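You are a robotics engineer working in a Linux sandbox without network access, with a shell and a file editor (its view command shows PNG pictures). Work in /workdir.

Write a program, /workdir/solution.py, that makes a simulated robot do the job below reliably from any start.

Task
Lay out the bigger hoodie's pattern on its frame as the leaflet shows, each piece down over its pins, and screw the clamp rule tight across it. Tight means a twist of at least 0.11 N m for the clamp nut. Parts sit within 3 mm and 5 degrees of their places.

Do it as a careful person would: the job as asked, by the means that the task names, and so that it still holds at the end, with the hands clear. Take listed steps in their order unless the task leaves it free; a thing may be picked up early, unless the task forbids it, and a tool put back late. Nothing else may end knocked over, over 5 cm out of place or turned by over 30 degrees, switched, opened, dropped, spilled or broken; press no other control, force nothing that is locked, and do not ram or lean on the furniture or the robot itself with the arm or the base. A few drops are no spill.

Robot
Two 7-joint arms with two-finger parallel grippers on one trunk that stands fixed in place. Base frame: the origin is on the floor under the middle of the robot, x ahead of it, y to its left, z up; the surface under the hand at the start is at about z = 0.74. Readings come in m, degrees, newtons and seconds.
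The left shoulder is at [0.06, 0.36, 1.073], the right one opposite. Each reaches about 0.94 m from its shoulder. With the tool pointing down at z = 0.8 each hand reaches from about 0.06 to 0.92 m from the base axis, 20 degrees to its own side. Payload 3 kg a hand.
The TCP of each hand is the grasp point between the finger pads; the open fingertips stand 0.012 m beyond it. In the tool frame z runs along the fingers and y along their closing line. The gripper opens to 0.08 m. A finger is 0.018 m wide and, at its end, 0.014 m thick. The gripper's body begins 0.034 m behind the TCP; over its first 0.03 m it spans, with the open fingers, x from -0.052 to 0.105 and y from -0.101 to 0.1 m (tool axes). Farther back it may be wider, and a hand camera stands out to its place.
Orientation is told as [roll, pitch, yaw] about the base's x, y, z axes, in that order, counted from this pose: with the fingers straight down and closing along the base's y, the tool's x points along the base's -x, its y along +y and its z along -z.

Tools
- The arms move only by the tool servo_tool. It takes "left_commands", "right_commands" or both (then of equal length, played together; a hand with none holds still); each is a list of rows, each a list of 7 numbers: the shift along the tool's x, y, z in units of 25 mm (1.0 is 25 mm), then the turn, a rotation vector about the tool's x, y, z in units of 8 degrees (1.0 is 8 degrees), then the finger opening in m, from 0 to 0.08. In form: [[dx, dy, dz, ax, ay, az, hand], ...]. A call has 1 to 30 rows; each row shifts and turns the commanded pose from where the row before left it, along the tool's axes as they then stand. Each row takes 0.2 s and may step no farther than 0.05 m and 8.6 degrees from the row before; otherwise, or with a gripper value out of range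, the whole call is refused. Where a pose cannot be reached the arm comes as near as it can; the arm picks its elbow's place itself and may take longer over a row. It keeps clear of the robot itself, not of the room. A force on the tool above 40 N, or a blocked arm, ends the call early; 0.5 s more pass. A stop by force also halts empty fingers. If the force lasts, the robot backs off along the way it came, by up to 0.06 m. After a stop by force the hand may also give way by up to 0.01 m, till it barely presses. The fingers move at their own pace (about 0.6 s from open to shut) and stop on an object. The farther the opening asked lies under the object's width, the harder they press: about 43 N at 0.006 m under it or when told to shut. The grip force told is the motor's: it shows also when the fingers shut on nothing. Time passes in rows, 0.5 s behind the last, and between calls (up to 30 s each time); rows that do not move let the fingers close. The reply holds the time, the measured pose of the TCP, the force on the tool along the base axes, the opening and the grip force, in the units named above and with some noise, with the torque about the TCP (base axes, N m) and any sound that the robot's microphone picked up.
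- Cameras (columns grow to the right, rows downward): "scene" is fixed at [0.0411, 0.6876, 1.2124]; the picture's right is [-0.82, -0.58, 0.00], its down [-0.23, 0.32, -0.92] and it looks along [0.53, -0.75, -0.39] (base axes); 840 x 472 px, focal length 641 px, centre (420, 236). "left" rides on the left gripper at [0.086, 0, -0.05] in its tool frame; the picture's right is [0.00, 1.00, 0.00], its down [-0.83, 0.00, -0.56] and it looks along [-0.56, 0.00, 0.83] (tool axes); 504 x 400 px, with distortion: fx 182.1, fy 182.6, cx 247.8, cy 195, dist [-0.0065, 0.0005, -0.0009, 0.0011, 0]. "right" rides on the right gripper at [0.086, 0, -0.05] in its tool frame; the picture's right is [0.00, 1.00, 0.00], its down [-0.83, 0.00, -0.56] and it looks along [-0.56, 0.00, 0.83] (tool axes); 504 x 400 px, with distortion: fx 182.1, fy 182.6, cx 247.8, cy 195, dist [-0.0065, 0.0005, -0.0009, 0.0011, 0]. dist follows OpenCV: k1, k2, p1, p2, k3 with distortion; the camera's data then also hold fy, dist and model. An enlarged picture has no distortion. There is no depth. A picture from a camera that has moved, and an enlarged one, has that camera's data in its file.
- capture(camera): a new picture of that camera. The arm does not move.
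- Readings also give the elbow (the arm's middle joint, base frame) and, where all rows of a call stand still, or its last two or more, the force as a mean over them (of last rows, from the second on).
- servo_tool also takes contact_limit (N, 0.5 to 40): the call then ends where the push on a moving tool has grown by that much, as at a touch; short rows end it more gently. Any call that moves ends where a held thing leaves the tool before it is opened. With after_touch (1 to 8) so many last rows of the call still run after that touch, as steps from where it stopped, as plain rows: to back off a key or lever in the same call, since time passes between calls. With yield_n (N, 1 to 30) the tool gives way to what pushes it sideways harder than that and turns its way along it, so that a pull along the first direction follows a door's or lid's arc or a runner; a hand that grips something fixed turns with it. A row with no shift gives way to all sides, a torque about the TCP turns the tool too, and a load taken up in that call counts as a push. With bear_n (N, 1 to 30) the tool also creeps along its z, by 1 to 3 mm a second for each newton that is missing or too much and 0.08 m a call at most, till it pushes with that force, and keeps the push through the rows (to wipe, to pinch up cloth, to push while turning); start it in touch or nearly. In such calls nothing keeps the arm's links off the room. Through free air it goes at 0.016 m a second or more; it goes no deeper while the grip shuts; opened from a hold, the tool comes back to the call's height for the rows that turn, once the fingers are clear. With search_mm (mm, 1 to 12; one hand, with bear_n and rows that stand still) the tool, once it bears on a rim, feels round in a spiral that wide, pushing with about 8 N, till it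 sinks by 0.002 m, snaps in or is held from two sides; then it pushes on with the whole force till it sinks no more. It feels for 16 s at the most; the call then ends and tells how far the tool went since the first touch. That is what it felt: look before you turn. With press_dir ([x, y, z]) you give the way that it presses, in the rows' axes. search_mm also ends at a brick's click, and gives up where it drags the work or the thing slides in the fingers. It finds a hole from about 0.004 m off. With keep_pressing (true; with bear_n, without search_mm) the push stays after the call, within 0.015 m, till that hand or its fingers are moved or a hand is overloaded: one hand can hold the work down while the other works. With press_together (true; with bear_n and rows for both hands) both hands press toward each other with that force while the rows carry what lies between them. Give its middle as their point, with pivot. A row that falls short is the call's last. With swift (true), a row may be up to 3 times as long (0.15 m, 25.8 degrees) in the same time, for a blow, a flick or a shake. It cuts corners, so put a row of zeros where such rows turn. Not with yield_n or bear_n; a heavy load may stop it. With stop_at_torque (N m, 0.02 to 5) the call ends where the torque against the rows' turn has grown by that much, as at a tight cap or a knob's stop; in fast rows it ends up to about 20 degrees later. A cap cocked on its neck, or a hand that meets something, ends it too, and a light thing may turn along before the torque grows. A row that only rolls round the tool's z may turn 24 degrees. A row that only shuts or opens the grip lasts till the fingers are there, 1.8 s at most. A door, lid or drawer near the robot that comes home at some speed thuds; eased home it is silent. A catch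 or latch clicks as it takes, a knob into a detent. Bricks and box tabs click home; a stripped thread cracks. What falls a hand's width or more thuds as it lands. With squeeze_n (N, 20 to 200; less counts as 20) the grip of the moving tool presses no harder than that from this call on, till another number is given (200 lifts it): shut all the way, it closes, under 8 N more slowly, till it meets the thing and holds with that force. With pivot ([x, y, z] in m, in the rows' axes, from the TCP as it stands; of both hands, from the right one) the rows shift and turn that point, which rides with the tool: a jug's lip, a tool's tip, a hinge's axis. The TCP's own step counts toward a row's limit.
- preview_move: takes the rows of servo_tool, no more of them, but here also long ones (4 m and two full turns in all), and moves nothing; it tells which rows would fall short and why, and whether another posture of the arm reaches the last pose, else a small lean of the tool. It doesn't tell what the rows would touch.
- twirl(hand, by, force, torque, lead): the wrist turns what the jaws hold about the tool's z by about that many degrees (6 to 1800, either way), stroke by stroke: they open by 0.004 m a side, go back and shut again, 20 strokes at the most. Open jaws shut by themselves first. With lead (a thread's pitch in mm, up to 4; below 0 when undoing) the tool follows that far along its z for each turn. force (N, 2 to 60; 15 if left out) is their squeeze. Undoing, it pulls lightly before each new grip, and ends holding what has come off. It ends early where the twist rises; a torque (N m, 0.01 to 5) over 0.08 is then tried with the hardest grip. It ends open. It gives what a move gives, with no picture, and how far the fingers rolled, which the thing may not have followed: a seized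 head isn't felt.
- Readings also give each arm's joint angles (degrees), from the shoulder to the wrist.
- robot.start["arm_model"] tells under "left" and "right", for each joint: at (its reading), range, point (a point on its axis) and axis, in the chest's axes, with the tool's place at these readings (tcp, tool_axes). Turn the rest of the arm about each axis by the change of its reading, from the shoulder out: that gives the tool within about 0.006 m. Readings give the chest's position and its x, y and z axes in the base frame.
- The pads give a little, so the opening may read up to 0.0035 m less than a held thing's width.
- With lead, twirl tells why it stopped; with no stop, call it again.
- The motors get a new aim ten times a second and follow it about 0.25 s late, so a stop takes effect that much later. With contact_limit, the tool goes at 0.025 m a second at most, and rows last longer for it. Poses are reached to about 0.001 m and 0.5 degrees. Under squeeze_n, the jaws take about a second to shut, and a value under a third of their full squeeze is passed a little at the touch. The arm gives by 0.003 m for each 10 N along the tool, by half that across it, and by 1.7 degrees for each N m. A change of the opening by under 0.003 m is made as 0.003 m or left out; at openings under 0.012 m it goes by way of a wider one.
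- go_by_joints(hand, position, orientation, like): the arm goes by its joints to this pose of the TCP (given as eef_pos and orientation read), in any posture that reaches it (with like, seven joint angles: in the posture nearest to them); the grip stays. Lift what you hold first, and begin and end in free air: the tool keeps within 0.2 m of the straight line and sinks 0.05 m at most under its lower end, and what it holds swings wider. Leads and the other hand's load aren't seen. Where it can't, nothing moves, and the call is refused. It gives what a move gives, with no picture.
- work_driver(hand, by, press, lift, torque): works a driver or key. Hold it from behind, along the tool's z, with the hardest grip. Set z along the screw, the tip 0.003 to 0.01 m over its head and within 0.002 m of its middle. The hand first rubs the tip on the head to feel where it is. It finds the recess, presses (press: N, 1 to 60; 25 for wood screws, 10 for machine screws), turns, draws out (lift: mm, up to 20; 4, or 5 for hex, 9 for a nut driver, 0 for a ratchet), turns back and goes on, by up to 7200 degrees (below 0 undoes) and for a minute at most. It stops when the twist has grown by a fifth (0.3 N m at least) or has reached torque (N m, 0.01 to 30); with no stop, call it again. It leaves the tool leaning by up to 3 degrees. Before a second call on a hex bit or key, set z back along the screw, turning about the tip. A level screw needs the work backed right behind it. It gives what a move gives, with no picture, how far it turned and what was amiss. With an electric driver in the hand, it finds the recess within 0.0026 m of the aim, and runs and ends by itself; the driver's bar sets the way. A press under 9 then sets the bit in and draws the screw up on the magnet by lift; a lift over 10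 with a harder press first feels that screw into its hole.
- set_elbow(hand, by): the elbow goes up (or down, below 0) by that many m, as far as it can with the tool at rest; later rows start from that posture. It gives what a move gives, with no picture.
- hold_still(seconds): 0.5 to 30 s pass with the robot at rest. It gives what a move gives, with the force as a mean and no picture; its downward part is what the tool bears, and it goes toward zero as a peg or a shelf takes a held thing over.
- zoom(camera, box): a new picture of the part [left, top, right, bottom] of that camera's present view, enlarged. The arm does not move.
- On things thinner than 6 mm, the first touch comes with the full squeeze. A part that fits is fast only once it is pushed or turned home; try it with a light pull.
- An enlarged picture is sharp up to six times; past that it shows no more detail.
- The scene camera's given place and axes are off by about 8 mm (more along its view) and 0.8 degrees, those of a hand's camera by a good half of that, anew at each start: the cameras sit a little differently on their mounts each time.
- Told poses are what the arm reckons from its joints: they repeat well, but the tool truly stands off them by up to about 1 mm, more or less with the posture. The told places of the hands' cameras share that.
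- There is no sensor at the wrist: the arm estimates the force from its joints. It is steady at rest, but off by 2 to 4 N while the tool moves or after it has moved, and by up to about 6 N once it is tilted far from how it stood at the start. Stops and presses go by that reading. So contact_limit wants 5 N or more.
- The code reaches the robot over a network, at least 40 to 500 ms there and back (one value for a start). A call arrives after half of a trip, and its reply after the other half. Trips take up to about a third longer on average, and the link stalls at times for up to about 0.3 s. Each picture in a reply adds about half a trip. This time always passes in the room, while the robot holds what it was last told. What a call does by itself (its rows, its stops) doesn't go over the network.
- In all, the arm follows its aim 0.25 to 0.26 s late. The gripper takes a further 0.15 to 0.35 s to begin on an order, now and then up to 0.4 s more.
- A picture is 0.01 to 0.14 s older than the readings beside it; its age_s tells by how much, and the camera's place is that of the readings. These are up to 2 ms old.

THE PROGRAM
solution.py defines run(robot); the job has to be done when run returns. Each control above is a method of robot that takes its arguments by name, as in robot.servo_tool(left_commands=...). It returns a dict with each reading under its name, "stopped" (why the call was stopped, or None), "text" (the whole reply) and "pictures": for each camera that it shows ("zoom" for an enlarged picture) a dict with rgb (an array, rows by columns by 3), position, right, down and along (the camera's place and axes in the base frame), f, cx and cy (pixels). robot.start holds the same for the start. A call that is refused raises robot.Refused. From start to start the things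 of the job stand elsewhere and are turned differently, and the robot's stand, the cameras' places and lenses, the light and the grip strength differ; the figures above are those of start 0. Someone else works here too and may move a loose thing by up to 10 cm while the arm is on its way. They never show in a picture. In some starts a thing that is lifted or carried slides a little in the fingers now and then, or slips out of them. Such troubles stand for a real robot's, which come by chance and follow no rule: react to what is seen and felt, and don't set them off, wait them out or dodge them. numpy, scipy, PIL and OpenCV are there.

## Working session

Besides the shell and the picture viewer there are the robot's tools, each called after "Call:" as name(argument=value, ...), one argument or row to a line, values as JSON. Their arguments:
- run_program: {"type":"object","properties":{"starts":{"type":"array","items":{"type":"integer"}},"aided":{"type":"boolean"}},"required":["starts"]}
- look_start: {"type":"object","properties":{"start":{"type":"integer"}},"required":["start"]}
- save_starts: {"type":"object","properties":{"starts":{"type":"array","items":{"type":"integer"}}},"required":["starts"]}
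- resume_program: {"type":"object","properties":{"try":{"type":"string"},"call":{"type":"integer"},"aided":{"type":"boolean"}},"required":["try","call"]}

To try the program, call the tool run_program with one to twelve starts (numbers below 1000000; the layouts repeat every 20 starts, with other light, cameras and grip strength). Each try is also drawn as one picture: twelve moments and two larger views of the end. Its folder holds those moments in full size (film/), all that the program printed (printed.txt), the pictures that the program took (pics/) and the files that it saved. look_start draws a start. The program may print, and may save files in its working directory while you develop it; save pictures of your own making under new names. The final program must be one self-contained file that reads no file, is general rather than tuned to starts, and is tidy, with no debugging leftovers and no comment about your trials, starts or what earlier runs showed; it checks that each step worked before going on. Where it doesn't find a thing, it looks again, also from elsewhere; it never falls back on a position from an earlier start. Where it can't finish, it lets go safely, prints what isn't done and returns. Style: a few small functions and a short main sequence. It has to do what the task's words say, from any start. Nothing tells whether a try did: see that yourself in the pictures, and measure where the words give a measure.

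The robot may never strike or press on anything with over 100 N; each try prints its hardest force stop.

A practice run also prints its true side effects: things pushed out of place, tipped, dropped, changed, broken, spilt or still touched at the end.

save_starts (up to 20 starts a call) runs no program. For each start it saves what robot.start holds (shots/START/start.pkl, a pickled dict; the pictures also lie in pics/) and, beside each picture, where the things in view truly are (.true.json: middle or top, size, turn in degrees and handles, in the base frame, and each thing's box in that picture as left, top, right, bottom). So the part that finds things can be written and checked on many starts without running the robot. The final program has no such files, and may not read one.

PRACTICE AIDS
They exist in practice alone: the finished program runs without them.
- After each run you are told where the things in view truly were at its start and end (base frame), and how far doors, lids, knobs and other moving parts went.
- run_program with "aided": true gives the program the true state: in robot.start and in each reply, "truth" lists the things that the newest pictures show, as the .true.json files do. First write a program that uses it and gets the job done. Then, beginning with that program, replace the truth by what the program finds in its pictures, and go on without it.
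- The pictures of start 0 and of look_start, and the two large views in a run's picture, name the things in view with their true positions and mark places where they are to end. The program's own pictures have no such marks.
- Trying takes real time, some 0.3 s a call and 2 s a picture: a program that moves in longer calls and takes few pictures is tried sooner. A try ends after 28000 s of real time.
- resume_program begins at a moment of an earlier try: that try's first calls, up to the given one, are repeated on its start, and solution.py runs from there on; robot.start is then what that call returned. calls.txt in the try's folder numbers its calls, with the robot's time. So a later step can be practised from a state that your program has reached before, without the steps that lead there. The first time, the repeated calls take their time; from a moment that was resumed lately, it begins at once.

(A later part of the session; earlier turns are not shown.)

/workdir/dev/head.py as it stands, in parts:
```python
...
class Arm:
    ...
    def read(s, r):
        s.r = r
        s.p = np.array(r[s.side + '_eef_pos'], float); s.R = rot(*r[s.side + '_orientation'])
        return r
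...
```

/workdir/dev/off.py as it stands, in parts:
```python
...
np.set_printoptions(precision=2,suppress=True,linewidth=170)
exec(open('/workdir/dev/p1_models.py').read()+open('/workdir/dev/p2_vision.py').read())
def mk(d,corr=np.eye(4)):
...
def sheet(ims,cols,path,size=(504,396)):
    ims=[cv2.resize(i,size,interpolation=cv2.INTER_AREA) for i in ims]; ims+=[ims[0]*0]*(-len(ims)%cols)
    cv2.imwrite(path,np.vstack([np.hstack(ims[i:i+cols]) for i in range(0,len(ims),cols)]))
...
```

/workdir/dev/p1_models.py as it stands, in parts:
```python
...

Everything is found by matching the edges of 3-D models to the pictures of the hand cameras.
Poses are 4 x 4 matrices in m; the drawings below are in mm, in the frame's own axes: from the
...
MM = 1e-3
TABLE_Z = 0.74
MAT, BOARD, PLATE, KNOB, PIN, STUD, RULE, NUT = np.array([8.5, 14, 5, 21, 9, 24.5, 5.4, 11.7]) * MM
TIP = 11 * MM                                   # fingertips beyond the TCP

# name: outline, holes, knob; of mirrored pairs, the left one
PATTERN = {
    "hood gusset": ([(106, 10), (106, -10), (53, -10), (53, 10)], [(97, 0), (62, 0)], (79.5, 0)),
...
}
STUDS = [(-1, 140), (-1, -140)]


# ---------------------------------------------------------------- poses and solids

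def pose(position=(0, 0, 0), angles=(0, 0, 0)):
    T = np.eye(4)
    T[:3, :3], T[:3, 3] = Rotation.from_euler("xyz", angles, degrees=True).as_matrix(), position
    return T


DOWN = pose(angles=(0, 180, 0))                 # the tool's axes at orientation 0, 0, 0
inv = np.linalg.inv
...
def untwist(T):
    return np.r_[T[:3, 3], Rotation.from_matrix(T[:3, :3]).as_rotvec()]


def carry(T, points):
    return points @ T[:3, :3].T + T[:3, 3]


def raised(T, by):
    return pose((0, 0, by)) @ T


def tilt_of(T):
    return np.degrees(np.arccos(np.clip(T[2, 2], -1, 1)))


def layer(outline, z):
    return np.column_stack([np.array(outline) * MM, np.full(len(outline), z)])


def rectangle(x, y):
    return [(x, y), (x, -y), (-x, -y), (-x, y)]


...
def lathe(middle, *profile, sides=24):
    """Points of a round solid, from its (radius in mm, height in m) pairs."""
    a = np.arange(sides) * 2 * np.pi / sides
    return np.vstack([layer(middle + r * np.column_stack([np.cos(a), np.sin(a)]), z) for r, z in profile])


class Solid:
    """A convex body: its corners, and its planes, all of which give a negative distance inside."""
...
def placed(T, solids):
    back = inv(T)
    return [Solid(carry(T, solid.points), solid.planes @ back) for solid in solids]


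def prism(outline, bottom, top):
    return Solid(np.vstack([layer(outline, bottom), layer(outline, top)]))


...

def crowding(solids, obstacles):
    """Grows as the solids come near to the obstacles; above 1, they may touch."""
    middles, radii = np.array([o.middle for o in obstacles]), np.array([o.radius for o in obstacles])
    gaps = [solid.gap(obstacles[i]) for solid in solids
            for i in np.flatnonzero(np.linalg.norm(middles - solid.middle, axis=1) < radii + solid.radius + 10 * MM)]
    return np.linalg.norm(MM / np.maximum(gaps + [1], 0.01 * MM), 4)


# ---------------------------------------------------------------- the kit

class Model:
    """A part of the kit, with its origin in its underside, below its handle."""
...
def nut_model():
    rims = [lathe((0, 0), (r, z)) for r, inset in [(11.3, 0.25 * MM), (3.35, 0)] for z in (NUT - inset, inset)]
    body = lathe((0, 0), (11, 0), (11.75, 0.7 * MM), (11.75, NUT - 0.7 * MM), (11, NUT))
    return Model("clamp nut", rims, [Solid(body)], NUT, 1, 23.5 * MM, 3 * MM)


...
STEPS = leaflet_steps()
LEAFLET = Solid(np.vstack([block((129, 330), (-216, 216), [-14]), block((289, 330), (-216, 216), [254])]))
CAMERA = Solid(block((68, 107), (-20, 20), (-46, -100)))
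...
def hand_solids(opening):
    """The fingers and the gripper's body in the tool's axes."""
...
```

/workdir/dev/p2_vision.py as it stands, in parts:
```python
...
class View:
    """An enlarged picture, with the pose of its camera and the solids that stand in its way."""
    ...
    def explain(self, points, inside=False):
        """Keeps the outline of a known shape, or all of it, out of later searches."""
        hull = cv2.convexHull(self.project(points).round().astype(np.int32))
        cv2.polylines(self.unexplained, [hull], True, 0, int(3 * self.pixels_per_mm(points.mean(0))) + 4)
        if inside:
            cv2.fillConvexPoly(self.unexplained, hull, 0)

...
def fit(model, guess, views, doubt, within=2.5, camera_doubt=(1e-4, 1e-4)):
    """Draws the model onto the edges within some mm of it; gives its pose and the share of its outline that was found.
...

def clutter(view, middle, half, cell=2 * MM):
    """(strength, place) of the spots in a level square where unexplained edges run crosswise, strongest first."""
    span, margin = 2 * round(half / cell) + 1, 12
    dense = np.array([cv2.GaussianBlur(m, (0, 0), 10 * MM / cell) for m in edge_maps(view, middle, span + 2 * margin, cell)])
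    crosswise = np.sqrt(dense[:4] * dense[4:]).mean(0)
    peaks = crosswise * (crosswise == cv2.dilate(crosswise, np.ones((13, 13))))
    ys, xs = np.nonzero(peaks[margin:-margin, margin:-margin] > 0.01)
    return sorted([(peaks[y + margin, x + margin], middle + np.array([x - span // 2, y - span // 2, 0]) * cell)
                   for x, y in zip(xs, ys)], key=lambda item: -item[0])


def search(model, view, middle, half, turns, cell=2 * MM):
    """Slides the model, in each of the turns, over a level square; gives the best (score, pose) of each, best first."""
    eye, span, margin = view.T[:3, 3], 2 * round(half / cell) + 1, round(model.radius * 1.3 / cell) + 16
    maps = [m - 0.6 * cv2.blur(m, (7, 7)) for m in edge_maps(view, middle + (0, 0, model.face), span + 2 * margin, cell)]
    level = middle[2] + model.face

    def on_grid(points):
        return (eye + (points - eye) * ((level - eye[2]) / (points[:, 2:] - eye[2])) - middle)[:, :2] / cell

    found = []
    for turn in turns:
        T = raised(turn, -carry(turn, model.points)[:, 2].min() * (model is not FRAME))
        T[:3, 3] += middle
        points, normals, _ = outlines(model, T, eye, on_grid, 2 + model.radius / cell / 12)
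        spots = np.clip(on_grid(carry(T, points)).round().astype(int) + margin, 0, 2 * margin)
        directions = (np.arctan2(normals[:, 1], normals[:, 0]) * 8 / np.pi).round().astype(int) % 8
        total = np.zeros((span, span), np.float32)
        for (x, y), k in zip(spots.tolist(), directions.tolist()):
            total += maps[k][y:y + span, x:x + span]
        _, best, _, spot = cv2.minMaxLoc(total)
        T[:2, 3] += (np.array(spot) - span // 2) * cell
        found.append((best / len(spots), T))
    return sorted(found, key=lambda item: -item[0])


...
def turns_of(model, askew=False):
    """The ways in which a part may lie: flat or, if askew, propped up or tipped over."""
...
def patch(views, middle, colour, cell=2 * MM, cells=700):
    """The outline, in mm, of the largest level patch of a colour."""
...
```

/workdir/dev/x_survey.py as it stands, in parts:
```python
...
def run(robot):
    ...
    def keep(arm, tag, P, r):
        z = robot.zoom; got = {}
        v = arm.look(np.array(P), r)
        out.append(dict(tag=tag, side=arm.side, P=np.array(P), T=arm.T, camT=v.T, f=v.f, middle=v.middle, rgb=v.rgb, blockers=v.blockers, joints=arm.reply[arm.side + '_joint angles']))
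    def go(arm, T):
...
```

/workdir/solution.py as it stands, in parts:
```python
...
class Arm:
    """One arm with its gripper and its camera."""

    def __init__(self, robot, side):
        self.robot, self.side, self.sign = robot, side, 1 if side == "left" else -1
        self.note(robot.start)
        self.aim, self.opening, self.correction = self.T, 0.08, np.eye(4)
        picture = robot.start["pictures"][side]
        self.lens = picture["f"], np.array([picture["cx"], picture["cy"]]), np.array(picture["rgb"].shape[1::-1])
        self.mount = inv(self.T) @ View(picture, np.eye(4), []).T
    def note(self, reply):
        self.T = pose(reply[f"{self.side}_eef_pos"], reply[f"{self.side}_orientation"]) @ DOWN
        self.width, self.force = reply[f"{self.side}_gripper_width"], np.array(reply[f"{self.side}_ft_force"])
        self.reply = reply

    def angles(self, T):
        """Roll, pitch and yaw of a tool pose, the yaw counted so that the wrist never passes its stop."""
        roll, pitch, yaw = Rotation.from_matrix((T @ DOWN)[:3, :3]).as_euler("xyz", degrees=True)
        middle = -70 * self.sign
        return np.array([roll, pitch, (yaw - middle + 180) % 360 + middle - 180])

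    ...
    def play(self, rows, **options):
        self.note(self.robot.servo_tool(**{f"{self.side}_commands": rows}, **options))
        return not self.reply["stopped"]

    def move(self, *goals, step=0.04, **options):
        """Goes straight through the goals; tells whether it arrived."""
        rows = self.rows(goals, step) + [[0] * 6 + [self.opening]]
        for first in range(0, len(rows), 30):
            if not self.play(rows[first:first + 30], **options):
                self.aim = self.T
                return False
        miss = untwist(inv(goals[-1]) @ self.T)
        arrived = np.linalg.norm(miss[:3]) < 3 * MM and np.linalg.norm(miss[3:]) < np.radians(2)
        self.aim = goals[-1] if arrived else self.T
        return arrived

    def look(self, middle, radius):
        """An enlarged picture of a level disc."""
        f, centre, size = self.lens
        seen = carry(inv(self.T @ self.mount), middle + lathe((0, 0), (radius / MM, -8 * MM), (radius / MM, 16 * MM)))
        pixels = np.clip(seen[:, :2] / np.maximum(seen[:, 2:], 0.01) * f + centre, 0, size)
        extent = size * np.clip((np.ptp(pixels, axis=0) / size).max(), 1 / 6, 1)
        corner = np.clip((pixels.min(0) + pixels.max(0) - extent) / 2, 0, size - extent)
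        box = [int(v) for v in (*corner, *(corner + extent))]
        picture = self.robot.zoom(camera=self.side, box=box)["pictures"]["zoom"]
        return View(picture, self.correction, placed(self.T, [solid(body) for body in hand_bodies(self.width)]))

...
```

```bash
cd /workdir && python3 - <<'EOF'
s=open('dev/p1_models.py').read()
a=s.index('def crowding('); b=s.index('# ---------------------------------------------------------------- the kit')
s=s[:a]+'''def gaps(solids, obstacles):
    """The gaps between the solids and those obstacles that are near them."""
    middles, radii = np.array([o.middle for o in obstacles]), np.array([o.radius for o in obstacles])
    return np.array([1.0] + [solid.gap(obstacles[i]) for solid in solids for i in np.flatnonzero(
        np.linalg.norm(middles - solid.middle, axis=1) < radii + solid.radius + 10 * MM)])


'''+s[b:]
s=s.replace('[Solid(body)], NUT, 1, 23.5','[Solid(body)], NUT, 30, 23.5').replace('return Model("clamp nut", rims,','return Model("clamp nut", rims + [np.vstack(rims[:2])],')
open('dev/p1_models.py','w').write(s)
s=open('dev/p2_vision.py').read()
s=s.replace('''def clutter(view, middle, half, cell=2 * MM):
    """(strength, place) of the spots in a level square where unexplained edges run crosswise, strongest first."""''','''def clutter(view, middle, half, least, cell=2 * MM):
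    """The places in a level square where unexplained edges run crosswise, strongest first."""''')
a=s.index('    peaks = crosswise *'); b=s.index('def search(')
s=s[:a]+'''    peaks = (crosswise * (crosswise == cv2.dilate(crosswise, np.ones((13, 13)))))[margin:-margin, margin:-margin]
    return [middle + np.array([x - span // 2, y - span // 2, 0]) * cell
            for y, x in sorted(zip(*np.nonzero(peaks > least)), key=lambda spot: -peaks[spot])]


'''+s[b:]
open('dev/p2_vision.py','w').write(s)
EOF
cat > dev/p3_arm.py <<'EOF'


# ---------------------------------------------------------------- moving

class Arm:
    """One arm with its gripper and its camera."""

    def __init__(self, robot, side):
        self.robot, self.side, self.sign = robot, side, 1 if side == "left" else -1
        self.note(robot.start)
        self.aim, self.opening, self.correction = self.T, 0.08, np.eye(4)
        self.shoulder = np.array([0.06, 0.36 * self.sign])
        self.rest = pose((0.42, 0.42 * self.sign, 1.05)) @ DOWN
        picture = robot.start["pictures"][side]
        self.lens = picture["f"], np.array([picture["cx"], picture["cy"]]), np.array(picture["rgb"].shape[1::-1])
        self.mount = inv(self.T) @ View(picture, np.eye(4), []).T

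    def note(self, reply):
        self.T = pose(reply[f"{self.side}_eef_pos"], reply[f"{self.side}_orientation"]) @ DOWN
        self.width, self.reply = reply[f"{self.side}_gripper_width"], reply

    def angles(self, T):
        """Roll, pitch and yaw of a tool pose, the yaw counted so that the wrist never passes its stop."""
        roll, pitch, yaw = Rotation.from_matrix((T @ DOWN)[:3, :3]).as_euler("xyz", degrees=True)
        middle = -65 * self.sign
        return np.array([roll, pitch, (yaw - middle + 180) % 360 + middle - 180])

    def strain(self, T):
        """How awkward a tool pose is for this arm."""
        x, y = (T @ pose((0, 0, -0.2)))[:2, 3] - self.shoulder
        yaw = self.angles(T)[2]
        wrist = (yaw - np.degrees(np.arctan2(y, x))) * self.sign
        return ((wrist + 45) / 160) ** 12 + (np.hypot(x, y) / 0.85) ** 8 + (yaw / 500) ** 2 + (tilt_of(T @ DOWN) / 70) ** 2

    def rows(self, goals, step, turn=7.5):
        rows, last = [], self.aim
        for goal in goals:
            a, b = (np.r_[T[:3, 3], self.angles(T)] for T in (last, goal))
            count = int(np.ceil(max(np.linalg.norm((b - a)[:3]) / step, np.linalg.norm((b - a)[3:]) / turn) - 1e-6))
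            for x in np.linspace(a, b, count + 1)[1:]:
                T = pose(x[:3], x[3:]) @ DOWN
                rows.append([*(untwist(inv(last) @ T) / np.repeat([0.025, np.radians(8)], 3)).tolist(), self.opening])
                last = T
        return rows + [[0] * 6 + [self.opening]]

    def reaches(self, goals):
        return "fall short" not in self.robot.preview_move(**{f"{self.side}_commands": self.rows(goals, 0.2, 40)})["text"]

    def play(self, rows, **options):
        self.note(self.robot.servo_tool(**{f"{self.side}_commands": rows}, **options))
        return not self.reply["stopped"]

    def move(self, *goals, step=0.04, **options):
        """Goes straight through the goals; tells whether it arrived."""
        rows = self.rows(goals, step)
        arrived = all(self.play(rows[first:first + 30], **options) for first in range(0, len(rows), 30))
        arrived = arrived and within(self.T, goals[-1], 3, 2)
        self.aim = goals[-1] if arrived else self.T
        if not arrived: log('move failed', self.side, self.reply['stopped'], untwist(inv(goals[-1]) @ self.T) * UNITS, self.reply[self.side + '_joint angles'])
        return arrived

    def settle(self, goal):
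        """Goes to a pose nearby and takes out the error that friction leaves."""
        for _ in range(4):
            if within(self.T, goal, 0.25, 0.15) or not self.move(self.aim @ inv(self.T) @ goal, step=0.01):
                break

    def set_opening(self, opening):
        self.opening = opening
        self.play(self.rows([], 1) * 4)

    def solids(self):
        return placed(self.T, hand_solids(round(self.width, 3)))

    def look(self, middle, radius, blockers=()):
        """An enlarged picture of a level disc."""
        f, centre, size = self.lens
        seen = carry(inv(self.T @ self.mount), middle + lathe((0, 0), (radius / MM, -8 * MM), (radius / MM, 16 * MM)))
        pixels = np.clip(seen[:, :2] / np.maximum(seen[:, 2:], 0.01) * f + centre, 0, size)
        extent = size * np.clip((np.ptp(pixels, axis=0) / size).max(), 1 / 6, 1)
        corner = np.clip((pixels.min(0) + pixels.max(0) - extent) / 2, 0, size - extent)
        picture = self.robot.zoom(camera=self.side, box=[int(v) for v in (*corner, *(corner + extent))])["pictures"]["zoom"]
        return View(picture, self.correction, self.solids() + list(blockers))
EOF
cat > dev/p4_bench.py <<'EOF'


# ---------------------------------------------------------------- knowing where things are

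@dataclass(eq=False)
class Part:
    model: Model
    T: np.ndarray                               # in the base frame; once laid, in the frame's axes

    def solids(self):
        return placed(self.T, self.model.solids)


class Bench:
    """The two arms and what they have seen of the kit."""

    def __init__(self, robot):
        self.robot, self.arms = robot, [Arm(robot, side) for side in ("left", "right")]
        self.frame = None                       # the frame's pose as last seen
        self.site = None                        # level axes where the frame first stood
        self.mat = self.leaflet = None
        self.ground, self.cloth, self.loose, self.laid = [], [], [], []

    def parts(self, but=None):
        laid = [Part(part.model, self.frame @ part.T) for part in self.laid]
        return [Part(FRAME, self.frame)] + laid + [part for part in self.loose if part is not but]

    def solids(self, but=None):
        return [solid for part in self.parts(but) for solid in part.solids()] + [self.leaflet]

    def obstacles(self, but=None):
        return self.solids(but) + placed(self.frame, POSTS) + self.ground

    def make_room(self, arm):
        """Sends the other arm to its rest."""
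        for other in self.arms:
            if other is not arm and not within(other.aim, other.rest, 20, 10):
                other.move(*self.route(other.aim, other.rest))

    def route(self, start, goal):
        """Up, back from the leaflet, across, and down again."""
        if self.site is None:
            return [goal]
        above = [raised(T, max(self.site[2, 3] + CARRY - T[2, 3], 0)) for T in (start, goal)]
        lane = [pose(-self.site[:3, 0] * max((inv(self.site) @ T)[0, 3], 0)) @ T for T in above]
        return [goal] if within(start, goal, 15, 25) else [above[0], *lane, above[1], goal]

    def travel(self, arm, goal):
        self.make_room(arm)
        return arm.move(*self.route(arm.aim, goal))

    def overlook(self, spot, shift=(0, 0), yaw=0):
        """Takes the nearer hand to where its camera looks down on a spot; gives that arm."""
        u, v, _ = carry(inv(self.site), spot)
        arm = self.arms[int(v < 0)]
        station = (np.clip(round(u / 0.15) * 0.15 + 0.03, -0.12, 0.06) + shift[0], (0.3 if abs(v) > 0.13 else 0.1) * arm.sign + shift[1], 0.23)
        goal = self.site @ pose(station, (0, 0, yaw * arm.sign)) @ DOWN
        if not within(arm.aim, goal, 5, 5):
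            self.travel(arm, goal)
        return arm

    def find_frame(self, arm):
        """Looks for the frame from high up."""
        for x, y in [(0.42, 0.1), (0.32, 0), (0.5, 0.2), (0.5, -0.1)]:
            self.travel(arm, pose((x, y * arm.sign, 1.05)) @ DOWN)
            middle = np.array([x + 0.15, 0, TABLE_Z + MAT + BOARD])
            view = arm.look(middle, 0.33)
            _, guess = search(FRAME, view, middle, 0.24, [pose(angles=(0, 0, yaw)) for yaw in range(-44, 45, 2)], 3 * MM)[0]
            self.frame, quality = fit(FRAME, guess, [view], (10, 2), 8)
            log('frame', quality, self.frame[:3, 3] / MM)
            if quality > 0.55:
                return
        raise Stuck("the frame is not to be seen")

    def calibrate(self, arm):
        """Finds how the camera sits on its hand, from five pictures of the bare frame."""
        views = []
        for position, angles in [((-0.02, 0, 0.13), (0, 0, 0)), ((0, 0, 0.13), (0, 0, -80)), ((0, 0, 0.13), (0, 0, 50)),
                                 ((-0.06, 0, 0.11), (0, -25, 0)), ((-0.03, 0.08, 0.12), (-30, 0, 0))]:
            mirror = np.array([1, arm.sign, 1])
            self.travel(arm, self.site @ pose(position * mirror, angles * mirror * arm.sign) @ DOWN)
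            views.append(arm.look(self.frame[:3, 3], 0.15))
        told = views[0].T
        _, guess = search(FRAME, views[0], self.frame[:3, 3], 0.02, [pose(angles=(0, 0, yaw_of(self.frame)))])[0]
        frame, _ = fit(FRAME, guess, views[:1], (15, 3), 8)
        frame, _ = fit(FRAME, frame, views, (15, 3), 10, (5, 1))
        self.frame, quality = fit(FRAME, frame, views, (15, 3), 3, (5, 1))
        log('calibrated', quality, self.frame[:3, 3] / MM, untwist(inv(told) @ views[0].T) * UNITS)
        if quality > 0.6:
            arm.correction = arm.correction @ inv(told) @ views[0].T
        return quality > 0.6

    def set_site(self):
        self.site = pose(self.frame[:3, 3], (0, 0, yaw_of(self.frame)))
        self.leaflet, = placed(self.site, [LEAFLET])

    def map_ground(self):
        """Outlines the green mat, whose edge is a step, and the red cloth that lies beside it."""
        top, views = carry(self.site, np.array([0, 0, -BOARD])), []
        for u, v in [(0.15, -0.35), (-0.15, -0.35), (-0.15, 0.35), (0.15, 0.35)]:
            spot = carry(self.site, np.array([u, v, -BOARD]))
            views.append(self.overlook(spot).look(spot, 0.4, [self.leaflet]))
            for solid in views[-1].blockers:
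                views[-1].explain(solid.points, inside=True)
        table = top[2] - MAT
        mat = patch(views, top, lambda r, g, b: (g - r > 0.2) & (g > b))
        cloth = patch(views, top - (0, 0, MAT), lambda r, g, b: (r - g > 0.4) & (r + b - 2 * g > 0.35))
        self.ground = [prism(rectangle(2000, 2000), table - 0.1, table)]
        if mat is not None:
            self.ground.append(prism(cv2.boxPoints(cv2.minAreaRect(mat.astype(np.float32))), table - 0.1, top[2]))
        if cloth is not None:
            self.cloth = [Solid(np.vstack([layer(cloth, table), layer((cloth + cloth.mean(0)) / 2, table + 0.06)]))]

    def survey(self):
        for arm in self.arms:
            self.make_room(arm)
            for _ in range(3):
                self.find_frame(arm)
                self.set_site()
                if self.calibrate(arm):
                    break
            else:
                raise Stuck(f"the {arm.side} camera could not be calibrated")
        self.set_site()
        self.map_ground()
        self.find([model for model, _ in STEPS])

    def look_for_new(self, arm, spot, radius):
        """A picture in which all that is known is left out of searches."""
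        view = arm.look(spot, radius, [self.leaflet])
        for solid in view.blockers + self.cloth:
            view.explain(solid.points, inside=True)
        for part in self.parts():
            explain_part(view, part)
        return view

    def identify(self, arm, view, place, models, askew):
        """Which of the models lies at a place, and how; None if none does."""
        hits = [(score, model, T) for model in models for score, T in
                search(model, view, place, min(model.radius * 0.9 + 0.01, 0.09), turns_of(model, askew))[:6 if askew else 1]]
        fits = [(*fit(model, T, [view], (8, 15), 4), model) for score, model, T in sorted(hits, key=lambda hit: -hit[0])[:6] if score > 0.33]
        T, quality, model = max(fits, key=lambda item: item[1], default=(None, 0, None))
        if quality < 0.5:
            log('  junk', carry(inv(self.site), place) / MM, quality)
            return None
        T, sure = fit(model, T, [arm.look(T[:3, 3], model.radius + 0.02, [self.leaflet])], (8, 15))
        if model is CLAMP_NUT and T[2, 2] < 0:
            T = T @ pose((0, 0, NUT), (180, 0, 0))
        part = Part(model, T)
        gap = gaps(part.solids(), self.solids() + self.ground).min()
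        log('  seen', model.name, quality, sure, (inv(self.site) @ T)[:3, 3] / MM, tilt_of(T), gap / MM)
        return part if sure > 0.72 and gap > -7 * MM else None

    def find(self, wanted, near=None):
        """Looks over the bench, tile by tile and from several sides, until the wanted parts are known."""
        tiles = [carry(self.site, np.array([u, v * side, -BOARD - MAT / 2])) for side in (1, -1) for u in (-0.15, 0, 0.15)[::-side]
                 for v in (0.06, 0.2, 0.34, 0.48)]
        if near is not None:
            tiles = [np.r_[near[:2], tiles[0][2]]] + sorted(tiles, key=lambda tile: np.linalg.norm(tile - near))
        for least, shift, yaw in [(0.14, (0, 0), 0), (0.13, (-0.04, 0.03), 0), (0.09, (0, -0.04), -35), (0.06, (-0.05, 0), 35)]:
            for tile in tiles:
                arm = self.overlook(tile, shift, yaw)
                view = self.look_for_new(arm, tile, 0.125)
                tried = []
                while places := [p for p in clutter(view, tile, 0.085, least) if all(np.linalg.norm(p - q) > 0.02 for q in tried)]:
                    tried.append(places[0])
                    part = self.identify(arm, view, places[0], set(wanted), False)
                    if not part and (any(shift) or len(wanted) == 1):
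                        part = self.identify(arm, self.look_for_new(arm, places[0], 0.09), places[0], set(wanted), True)
                    if part:
                        self.loose.append(part)
                        explain_part(view, part)
                        wanted.remove(part.model)
                        if not wanted:
                            return
        raise Stuck("not to be seen: " + ", ".join(model.name for model in wanted))

    def track(self, arm, part):
        """Looks at a part that should be about where it was; tells whether it is."""
        view = arm.look(part.T[:3, 3], part.model.radius + 0.025, self.solids(but=part))
        bottom = np.r_[part.T[:2, 3], carry(part.T, part.model.points)[:, 2].min()]
        turn = pose(-part.T[:3, 3]) @ part.T
        _, guess = search(part.model, view, bottom, 0.012, [pose(angles=(0, 0, yaw)) @ turn for yaw in range(-6, 7, 2)])[0]
        T, quality = max((fit(part.model, start, [view], (4, 6)) for start in (part.T, guess)), key=lambda item: item[1])
        log('  track', quality, untwist(inv(part.T) @ T) * UNITS)
        part.T = T if quality > 0.65 else part.T
        return quality > 0.65

    def track_frame(self, arm, held=()):
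        """Measures the frame anew, as it lies loose on the mat; tells whether it is about where it was."""
        laid = [solid for part in self.laid for solid in placed(self.frame @ part.T, part.model.solids)]
        view = arm.look(self.frame[:3, 3], 0.16, laid + list(held))
        T, quality = fit(FRAME, self.frame, [view], (3, 1), 3)
        log('  frame', quality, untwist(inv(self.frame) @ T) * UNITS)
        self.frame = T if quality > 0.5 else self.frame
        return quality > 0.5


def explain_part(view, part):
    for shape in part.model.shapes:
        view.explain(carry(part.T, shape))
EOF
cat > dev/p5_job.py <<'EOF'


# ---------------------------------------------------------------- handling the parts

def grips(model, leans=(0,), backs=(0,)):
    """Tool poses, in the part's axes, with the fingers on its handle."""
    heights = {lean: model.grip_height + TIP * np.cos(np.radians(lean)) + 9.3 * MM * abs(np.sin(np.radians(lean))) for lean in leans}
    return [pose((0, 0, heights[lean]), (0, lean, yaw)) @ pose((0, 0, back)) @ DOWN
            for lean in leans for back in backs for yaw in range(0, 360, 180 if model is CLAMP_RULE else 10)]


def backed(T, by):
    return T @ pose((0, 0, -by))


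def crowding(bench, T, opening, obstacles):
    """What it costs to bring the hand to a pose, by how near it comes to things; infinite where it would touch."""
    hand = placed(T, hand_solids(opening) + [CAMERA])
    near = gaps(hand, obstacles)
    soft = np.clip(1 - gaps(hand, bench.cloth) / 0.01, 0, None).sum() if bench.cloth else 0
    return np.inf if near.min() < MM else ((MM / near) ** 2).sum() + soft / 4


def seatings(bench, model, seat):
    return [seat @ pose(angles=(0, 0, yaw)) for yaw in range(0, 360, model.symmetry)]


def first_reachable(bench, plans):
    """Of (cost, arm, tool poses, ...) the cheapest that the arm can follow, without its cost."""
    for _, arm, poses, *rest in sorted((plan for plan in plans if plan[0] < 10), key=lambda plan: plan[0])[:25]:
        bench.make_room(arm)
        if arm.reaches([goal for T in poses for goal in (backed(T, HOVER), T, backed(T, HOVER))]):
            log('  plan', _, arm.side, [arm.angles(T) for T in poses])
            return arm, poses, *rest
    return None


def plan_grip(bench, part, seat):
    """The arm and the grip with which a part can be taken and laid; failing that, with which it can be taken at all."""
    model, others = part.model, bench.obstacles(but=part)
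    around = others + part.solids()[:-1]
    plans = []
    for grip in grips(model) if tilt_of(part.T) < 50 else ():
        if (cost := crowding(bench, part.T @ grip, model.width + 9 * MM, around)) < 10:
            for goal in (bench.frame @ T @ grip for T in seatings(bench, model, seat)):
                total = cost + crowding(bench, goal, model.width + 6 * MM, others)
                plans += [(total + arm.strain(part.T @ grip) + arm.strain(goal), arm, [part.T @ grip, goal], grip) for arm in bench.arms]
    return first_reachable(bench, plans)


def pick(bench, part, arm, grip):
    """Takes a part by its handle and lifts it; gives its pose in the tool's axes, or None."""
    model, expected = part.model, part.T
    arm.opening = model.width + 9 * MM
    if not bench.travel(arm, backed(part.T @ grip, HOVER)):
        return None
    if not bench.track(arm, part):
        bench.loose.remove(part)
        bench.find([model], part.T[:3, 3])
        return None
    if not within(part.T, expected, 8, 8):
        return None
    if model is CLAMP_NUT:
        part.T = part.T @ pose(angles=(0, 0, yaw_of(inv(part.T) @ expected)))
    expected = part.T
    arm.move(backed(part.T @ grip, HOVER / 2))
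    if not (arm.move(part.T @ grip, step=3 * MM, contact_limit=10) and bench.track(arm, part) and within(part.T, expected, 2.5, 8)):
        arm.move(backed(arm.aim, HOVER))
        return None
    arm.settle(part.T @ grip)
    held = inv(arm.T) @ part.T
    arm.set_opening(0)
    log('  width', arm.width / MM, arm.reply[arm.side + '_grip_force'])
    if abs(arm.width - model.width + MM) < 3.5 * MM and arm.move(raised(arm.aim, HOVER), step=0.01):
        held = in_hand(bench, arm, part, held)
        if held is not None:
            return held
    let_go(arm, model)
    return None


def in_hand(bench, arm, part, held):
    """Measures how the part sits in the fingers; None if it is not there."""
    guess = arm.T @ held
    part.T, quality = fit(part.model, guess, [arm.look(guess[:3, 3], part.model.radius + 0.01)], (2, 5))
    log('  held', quality, untwist(inv(guess) @ part.T) * UNITS, (inv(arm.T) @ part.T)[:3, 3] / MM)
    return inv(arm.T) @ part.T if quality > 0.55 else None


def let_go(arm, model):
    arm.set_opening(model.width + 6 * MM)
    arm.move(backed(arm.aim, HOVER), step=0.015)


def align(bench, arm, part, held, target):
    """Brings the held part to a pose in the frame's axes, watching both; gives how it then sits in the fingers, or None."""
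    for _ in range(3):
        arm.settle(bench.frame @ target @ inv(held))
        held = in_hand(bench, arm, part, held)
        if held is None or not bench.track_frame(arm, part.solids()):
            return None
        miss = carry(inv(bench.frame) @ part.T, part.model.points) - carry(target, part.model.points)
        log('  miss', np.abs(miss).max(0) / MM)
        if np.abs(miss[:, :2]).max() < (0.7 if target[2, 3] < 0.03 else 2.5) * MM:
            break
    return held


def put(bench, arm, part, held, seat):
    """Carries the part to its seat and lowers it over its pins or studs; tells whether it went down."""
    model, obstacles = part.model, bench.obstacles(but=part)
    goals = [(bench.frame @ T @ inv(held), T) for T in seatings(bench, model, seat)]
    plan = first_reachable(bench, [(crowding(bench, goal, model.width + 6 * MM, obstacles) + arm.strain(goal), arm, [goal], T) for goal, T in goals])
    if plan is None:
        return False
    _, (goal,), seat = plan
    height = (STUD if seat[2, 3] else PIN) - seat[2, 3] + 3 * MM
    if not bench.travel(arm, raised(goal, HOVER)):
        return False
    held = align(bench, arm, part, held, raised(seat, HOVER))
    for _ in range(3):
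        held = held if held is None else align(bench, arm, part, held, raised(seat, height))
        if held is None:
            return False
        above = arm.aim
        arm.move(raised(above, -height), step=1.5 * MM, contact_limit=9)
        part.T = arm.T @ held
        left = untwist(inv(bench.frame @ seat) @ part.T)
        log('  down', left * UNITS, arm.reply[arm.side + '_ft_force'])
        if left[2] < 2 * MM or model is CLAMP_NUT:
            return True
        arm.move(above, step=5 * MM)
    return False


def lay(bench, model, seat):
    """Lays one part on its seat and checks that it lies there."""
    for _ in range(8):
        part = min((part for part in bench.loose if part.model is model), key=lambda part: np.linalg.norm((inv(bench.frame @ seat) @ part.T)[:3, 3]))
        log(model.name, arm_time(bench))
        plan = plan_grip(bench, part, seat)
        if plan is None:
            break
        arm, _, grip = plan
        held = pick(bench, part, arm, grip)
        if held is None:
            continue
        if not put(bench, arm, part, held, seat):
            raise Stuck('put')
        if model is CLAMP_NUT:
            raise Stuck('nut')
        let_go(arm, model)
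        if bench.track(arm, part) and bench.track_frame(arm, part.solids()):
            on_frame = inv(bench.frame) @ part.T
            log('  lies', [untwist(inv(T) @ on_frame) * UNITS for T in seatings(bench, model, seat) if within(on_frame, T, 20, 20)])
            for T in seatings(bench, model, seat):
                if within(on_frame, T, 1.8, 2.5):
                    bench.loose.remove(part)
                    bench.laid.append(Part(model, T))
                    return
    raise Stuck(f"the {model.name} is not laid")


def run(robot):
    bench = Bench(robot)
    try:
        bench.survey()
        for model, seat in STEPS:
            lay(bench, model, seat)
    except Stuck as trouble:
        print("Not done:", trouble)
    finally:
        pickle.dump(([(p.model.name, p.T) for p in bench.loose], [(p.model.name, p.T) for p in bench.laid], bench.frame, bench.site, bench.ground, bench.cloth, [a.correction for a in bench.arms]).__repr__(), open('state.pkl', 'wb'))
EOF
cat > dev/p9_log.py <<'EOF'


import pickle
UNITS = np.repeat([1000, 180 / np.pi], 3)
def arm_time(bench): return max(a.reply['time_s'] for a in bench.arms)
def log(*items):
    def show(v):
        if isinstance(v, (float, np.floating)): return f'{v:.2f}'
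        if isinstance(v, np.ndarray): return '[' + ' '.join(f'{x:.1f}' for x in v.ravel()) + ']'
        if isinstance(v, list): return '(' + ' '.join(show(x) for x in v) + ')'
        return str(v)
    with open('log.txt', 'a') as f: f.write(' '.join(show(v) for v in items) + '\n')
EOF
python3 - <<'EOF'
s=open('/workdir/dev/p1_models.py').read()
s=s.replace('''def layer(outline, z):''','''def yaw_of(T):
    return np.degrees(np.arctan2(T[1, 0], T[0, 0]))


def within(A, B, mm, degrees):
    miss = untwist(inv(A) @ B)
    return np.linalg.norm(miss[:3]) < mm * MM and np.linalg.norm(miss[3:]) < np.radians(degrees)


def layer(outline, z):''')
s=s.replace('''TIP = 11 * MM                                   # fingertips beyond the TCP
''','''TIP = 11 * MM                                   # fingertips beyond the TCP
HOVER = 36 * MM                                 # how far the hand stands off before and after a grip
CARRY = 60 * MM                                 # least height of a travelling TCP above the frame
''')
s=s.replace('''STUDS = [(-1, 140), (-1, -140)]
''','''STUDS = [(-1, 140), (-1, -140)]


class Stuck(Exception):
    """The job can't go on."""
''')
open('/workdir/dev/p1_models.py','w').write(s)
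EOF
cat > dev/build.sh <<'EOF'
cd /workdir; cat dev/p1_models.py dev/p2_vision.py dev/p3_arm.py dev/p4_bench.py dev/p5_job.py dev/p9_log.py $@ > solution.py; python3 -m pyflakes solution.py 2>/dev/null || python3 -c "import solution"
EOF
sh dev/build.sh; wc solution.py
```

```text
  881  5718 43860 solution.py
```

Call:
run_program(
  starts=[0],
)

```text
start 0: the program ran to its end; ended at 168 s after 164 calls; force stops 0; side effects: pattern gusset is still touched; picture: runs/010_start0/film.png
truly, at the start (base frame, m): front piece middle [0.5, 0.265, 0.76], turned -86.0 degrees; front piece middle [0.68, -0.255, 0.76], turned -93.0 degrees; yoke piece middle [0.71, -0.34, 0.76], turned -78.0 degrees; yoke piece middle [0.62, 0.175, 0.76], turned -98.0 degrees; side panel middle [0.51, 0.195, 0.76], turned -93.0 degrees; side panel middle [0.464, -0.39, 0.76], turned 142.0 degrees; sleeve piece middle [0.51, -0.255, 0.76], turned -87.0 degrees; sleeve piece middle [0.63, 0.265, 0.76], turned -94.0 degrees; cuff piece middle [0.581, 0.367, 0.751], turned -159.0 degrees; cuff piece middle [0.585, -0.34, 0.76], turned -104.0 degrees; hood half middle [0.705, 0.185, 0.76], turned -75.0 degrees; hood half middle [0.595, -0.265, 0.76], turned -110.0 degrees; centre strip middle [0.5, -0.312, 0.76], turned -90.0 degrees; neck insert middle [0.647, -0.34, 0.76], turned -65.0 degrees; hood gusset middle [0.51, 0.15, 0.76], turned -85.0 degrees; hem band middle [0.476, -0.102, 0.76], turned -90.0 degrees
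truly, at the end (base frame, m): front piece middle [0.5, 0.265, 0.76], turned -86.0 degrees; front piece middle [0.68, -0.255, 0.76], turned -93.0 degrees; yoke piece middle [0.71, -0.34, 0.76], turned -78.0 degrees; yoke piece middle [0.62, 0.175, 0.76], turned -98.0 degrees; side panel middle [0.51, 0.195, 0.76], turned -93.0 degrees; side panel middle [0.464, -0.39, 0.76], turned 142.0 degrees; sleeve piece middle [0.51, -0.255, 0.76], turned -87.0 degrees; sleeve piece middle [0.63, 0.265, 0.76], turned -94.0 degrees; cuff piece middle [0.581, 0.367, 0.751], turned -159.0 degrees; cuff piece middle [0.585, -0.34, 0.76], turned -104.0 degrees; hood half middle [0.705, 0.185, 0.76], turned -75.0 degrees; hood half middle [0.595, -0.265, 0.76], turned -110.0 degrees; centre strip middle [0.5, -0.312, 0.76], turned -90.0 degrees; neck insert middle [0.647, -0.34, 0.76], turned -65.0 degrees; hood gusset middle [0.703, -0.039, 0.785], turned -89.0 degrees; hem band middle [0.476, -0.102, 0.76], turned -90.0 degrees
Not done: put
```

```bash
cd /workdir && ls runs/010_start0 runs/010_start0/pics | head -20; cat runs/010_start0/log.txt; tail -5 runs/010_start0/calls.txt | cut -c1-200
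```

```text
runs/010_start0:
calls.txt
film
film.png
log.txt
pics
printed.txt
solution.py
state.pkl

runs/010_start0/pics:
000_left.json
000_left.png
000_right.json
000_right.png
000_scene.json
000_scene.png
003_zoom.json
003_zoom.png
006_zoom.json
frame 0.99 [621.4 -39.7 767.6]
calibrated 0.93 [621.7 -38.7 762.3] [1.4 -1.7 3.5 0.3 -0.0 -0.3]
frame 0.99 [615.4 -43.3 765.6]
calibrated 0.90 [620.7 -40.6 762.8] [5.6 -0.0 4.3 -0.2 -0.5 0.3]
  junk [99.9 123.9 -18.2] 0
  seen hood half 1.00 0.99 [81.1 228.8 -9.3] 0.80 4.31
  seen yoke 0.99 0.98 [2.6 215.0 -10.7] 0.77 3.04
  seen cuff 0.96 0.79 [-39.3 407.9 -23.2] 2.92 -1.47
  seen sleeve 0.97 0.96 [-2.7 305.2 -12.3] 0.91 1.19
  seen clamp rule 0.99 0.96 [-178.1 4.4 -11.1] 1.17 2.64
  seen hem band 0.94 0.94 [-144.1 -61.7 -9.6] 1.03 3.80
  seen side panel 1.00 0.99 [-118.0 235.4 -10.9] 0.69 2.45
  seen clamp nut 0.99 0.92 [-189.7 184.3 -9.4] 2.60 4.12
  seen front 0.99 0.99 [-129.7 304.5 -12.6] 0.51 1.16
  seen centre strip 0.99 1.00 [-137.9 -272.5 -11.3] 0.74 1.91
  seen sleeve 0.95 0.98 [-124.3 -215.5 -13.5] 0.99 -0.11
  junk [-108.1 -150.0 -18.2] 0
  seen side panel 0.99 1.00 [-153.6 -344.1 -12.2] 0.93 1.12
  seen clamp nut 0.81 0.84 [-74.5 -461.7 -19.4] 2.12 2.73
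  junk [-232.0 -438.1 -18.2] 0.32
  seen hood half 0.95 0.97 [-29.7 -227.7 -15.0] 0.64 -1.29
  seen front 0.95 0.98 [49.7 -215.3 -13.4] 0.43 0.31
  seen cuff 0.96 0.89 [-36.3 -300.2 -13.8] 0.39 0.06
  seen neck insert 1.00 1.00 [21.5 -302.2 -12.4] 0.70 1.24
  junk [104.1 -130.0 -18.2] 0
  junk [104.0 -88.0 -18.2] 0
  junk [103.9 -118.0 -18.2] 0
  seen yoke 0.99 1.00 [90.6 -300.2 -12.1] 1.27 1.53
  junk [103.9 124.0 -18.2] 0
  seen hood gusset 0.56 0.51 [95.7 89.6 -22.3] 61.13 -17.66
  seen hood gusset 0.99 0.96 [-112.5 191.6 -9.0] 1.84 4.07
hood gusset 120.30
  plan 0.68 left ([1.0 1.5 4.4] [-0.1 -0.1 -0.1])
  track 0.96 [2.1 -2.1 -0.4 -1.2 -0.6 0.6]
  track 0.98 [0.4 -0.6 -0.7 -0.3 -0.9 -0.0]
  width 11.30 43.60
  held 0.81 [-0.3 0.2 0.5 0.6 0.4 -0.2] [0.5 0.0 21.6]
  plan 0.54 left ([-0.5 -0.4 0.1])
  held 0.79 [-0.3 0.0 -0.1 0.0 0.1 -0.4] [0.8 0.1 21.7]
  frame 0.88 [2.1 -0.3 3.2 0.0 -0.1 0.1]
  miss [2.4 0.6 3.2]
  held 0.72 [0.1 0.2 -0.0 -0.1 0.1 0.2] [0.7 0.3 21.8]
  frame 0.86 [-0.0 0.2 0.1 -0.0 -0.0 -0.0]
  miss [0.2 0.4 0.5]
move failed left stopped in row 6 (left hand): the force on the tool changed by as much as was asked; the commanded pose now lies on the row's line, as far along as the tool got [-1.2 -0.2 -11.6 0.2 0.2 -0.2] (-124.20 -65.50 142.30 67.50 40.70 58.90 15.60)
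  down [0.7 -0.4 11.0 -0.3 0.1 0.7] (-0.20 0.30 -0.60)
  held 0.73 [-0.1 -0.4 0.0 0.0 0.5 0.1] [0.9 -0.1 21.7]
  frame 0.89 [-0.1 -0.3 -0.1 -0.0 0.0 0.0]
  miss [1.0 0.2 0.5]
  held 0.73 [-0.2 0.5 0.1 0.1 0.1 -0.4] [1.0 0.4 21.6]
  frame 0.84 [0.0 0.2 0.0 0.0 0.1 0.0]
  miss [0.8 0.5 0.8]
  held 0.72 [-0.3 -0.1 0.1 0.2 0.1 0.3] [1.3 0.3 21.6]
  frame 0.86 [-0.2 -0.1 0.1 -0.0 -0.0 -0.0]
  miss [0.1 0.3 0.1]
move failed left stopped in row 5 (left hand): the force on the tool changed by as much as was asked; the commanded pose now lies on the row's line, as far along as the tool got [0.4 0.1 -11.0 -0.1 -0.3 0.1] (-123.40 -65.30 141.70 68.60 41.10 57.70 15.10)
  down [0.3 0.3 11.1 0.1 0.0 0.3] (-0.80 1.10 0.30)
  held 0.75 [0.3 -0.2 -0.2 -0.6 0.6 -0.0] [1.1 0.1 21.8]
  frame 0.88 [0.4 0.0 -0.2 -0.0 0.0 0.0]
  miss [0.4 0.5 1.4]
move failed left stopped in row 6 (left hand): the force on the tool changed by as much as was asked; the commanded pose now lies on the row's line, as far along as the tool got [0.3 -0.7 -10.2 0.0 -0.1 0.3] (-123.20 -65.10 141.70 69.10 41.70 57.10 14.20)
  down [-0.0 -0.4 11.0 -0.9 0.3 -0.2] (-1.60 -0.70 0.70)
160 164.8 s servo_tool
161 164.9 s zoom
162 165.1 s zoom
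163 166.8 s servo_tool
164 167.8 s servo_tool
```

```bash
cd /workdir && ls runs/010_start0/pics | tail -4; cat runs/010_start0/pics/162_zoom.json; python3 - <<'EOF'
exec(open('/workdir/dev/off.py').read())
s=pickle.load(open('runs/010_start0/state.pkl','rb')); print(s[-900:])
ims=[cv2.imread(f'runs/010_start0/pics/{n}_zoom.png') for n in (161,162)]
sheet(ims,2,'tmp/a.png',(900,707))
EOF
```

```text
184_zoom.json
184_zoom.png
185_zoom.json
185_zoom.png
0.76280924],
       [ 0.        ,  0.        ,  0.        ,  1.        ]]), [<<run_path>.Solid object at 0x7fe44977f3f0>, <<run_path>.Solid object at 0x7fe44977f380>], [<<run_path>.Solid object at 0x7fe44977f460>], [array([[ 9.99988258e-01,  4.80874972e-03, -5.99613967e-04,
         1.42016196e-03],
       [-4.81179984e-03,  9.99974936e-01, -5.19357447e-03,
        -1.74751016e-03],
       [ 5.74624338e-04,  5.19639871e-03,  9.99986334e-01,
         3.48695222e-03],
       [ 0.00000000e+00,  0.00000000e+00,  0.00000000e+00,
         1.00000000e+00]]), array([[ 9.99950144e-01, -5.96799478e-03, -8.00576497e-03,
         5.59914625e-03],
       [ 5.99948421e-03,  9.99974339e-01,  3.91511165e-03,
        -3.57097058e-05],
       [ 7.98219417e-03, -3.96294692e-03,  9.99960289e-01,
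         4.30651497e-03],
       [ 0.00000000e+00,  0.00000000e+00,  0.00000000e+00,
         1.00000000e+00]])])cat: runs/010_start0/pics/162_zoom.json: No such file or directory
[ WARN:0@0.332] global loadsave.cpp:275 findDecoder imread_('runs/010_start0/pics/161_zoom.png'): can't open/read file: check file path/integrity
[ WARN:0@0.332] global loadsave.cpp:275 findDecoder imread_('runs/010_start0/pics/162_zoom.png'): can't open/read file: check file path/integrity
Traceback (most recent call last):
  File "<stdin>", line 4, in <module>
  File "<string>", line 17, in sheet
cv2.error: OpenCV(4.12.0) /io/opencv/modules/imgproc/src/resize.cpp:4208: error: (-215:Assertion failed) !ssize.empty() in function 'resize'
```

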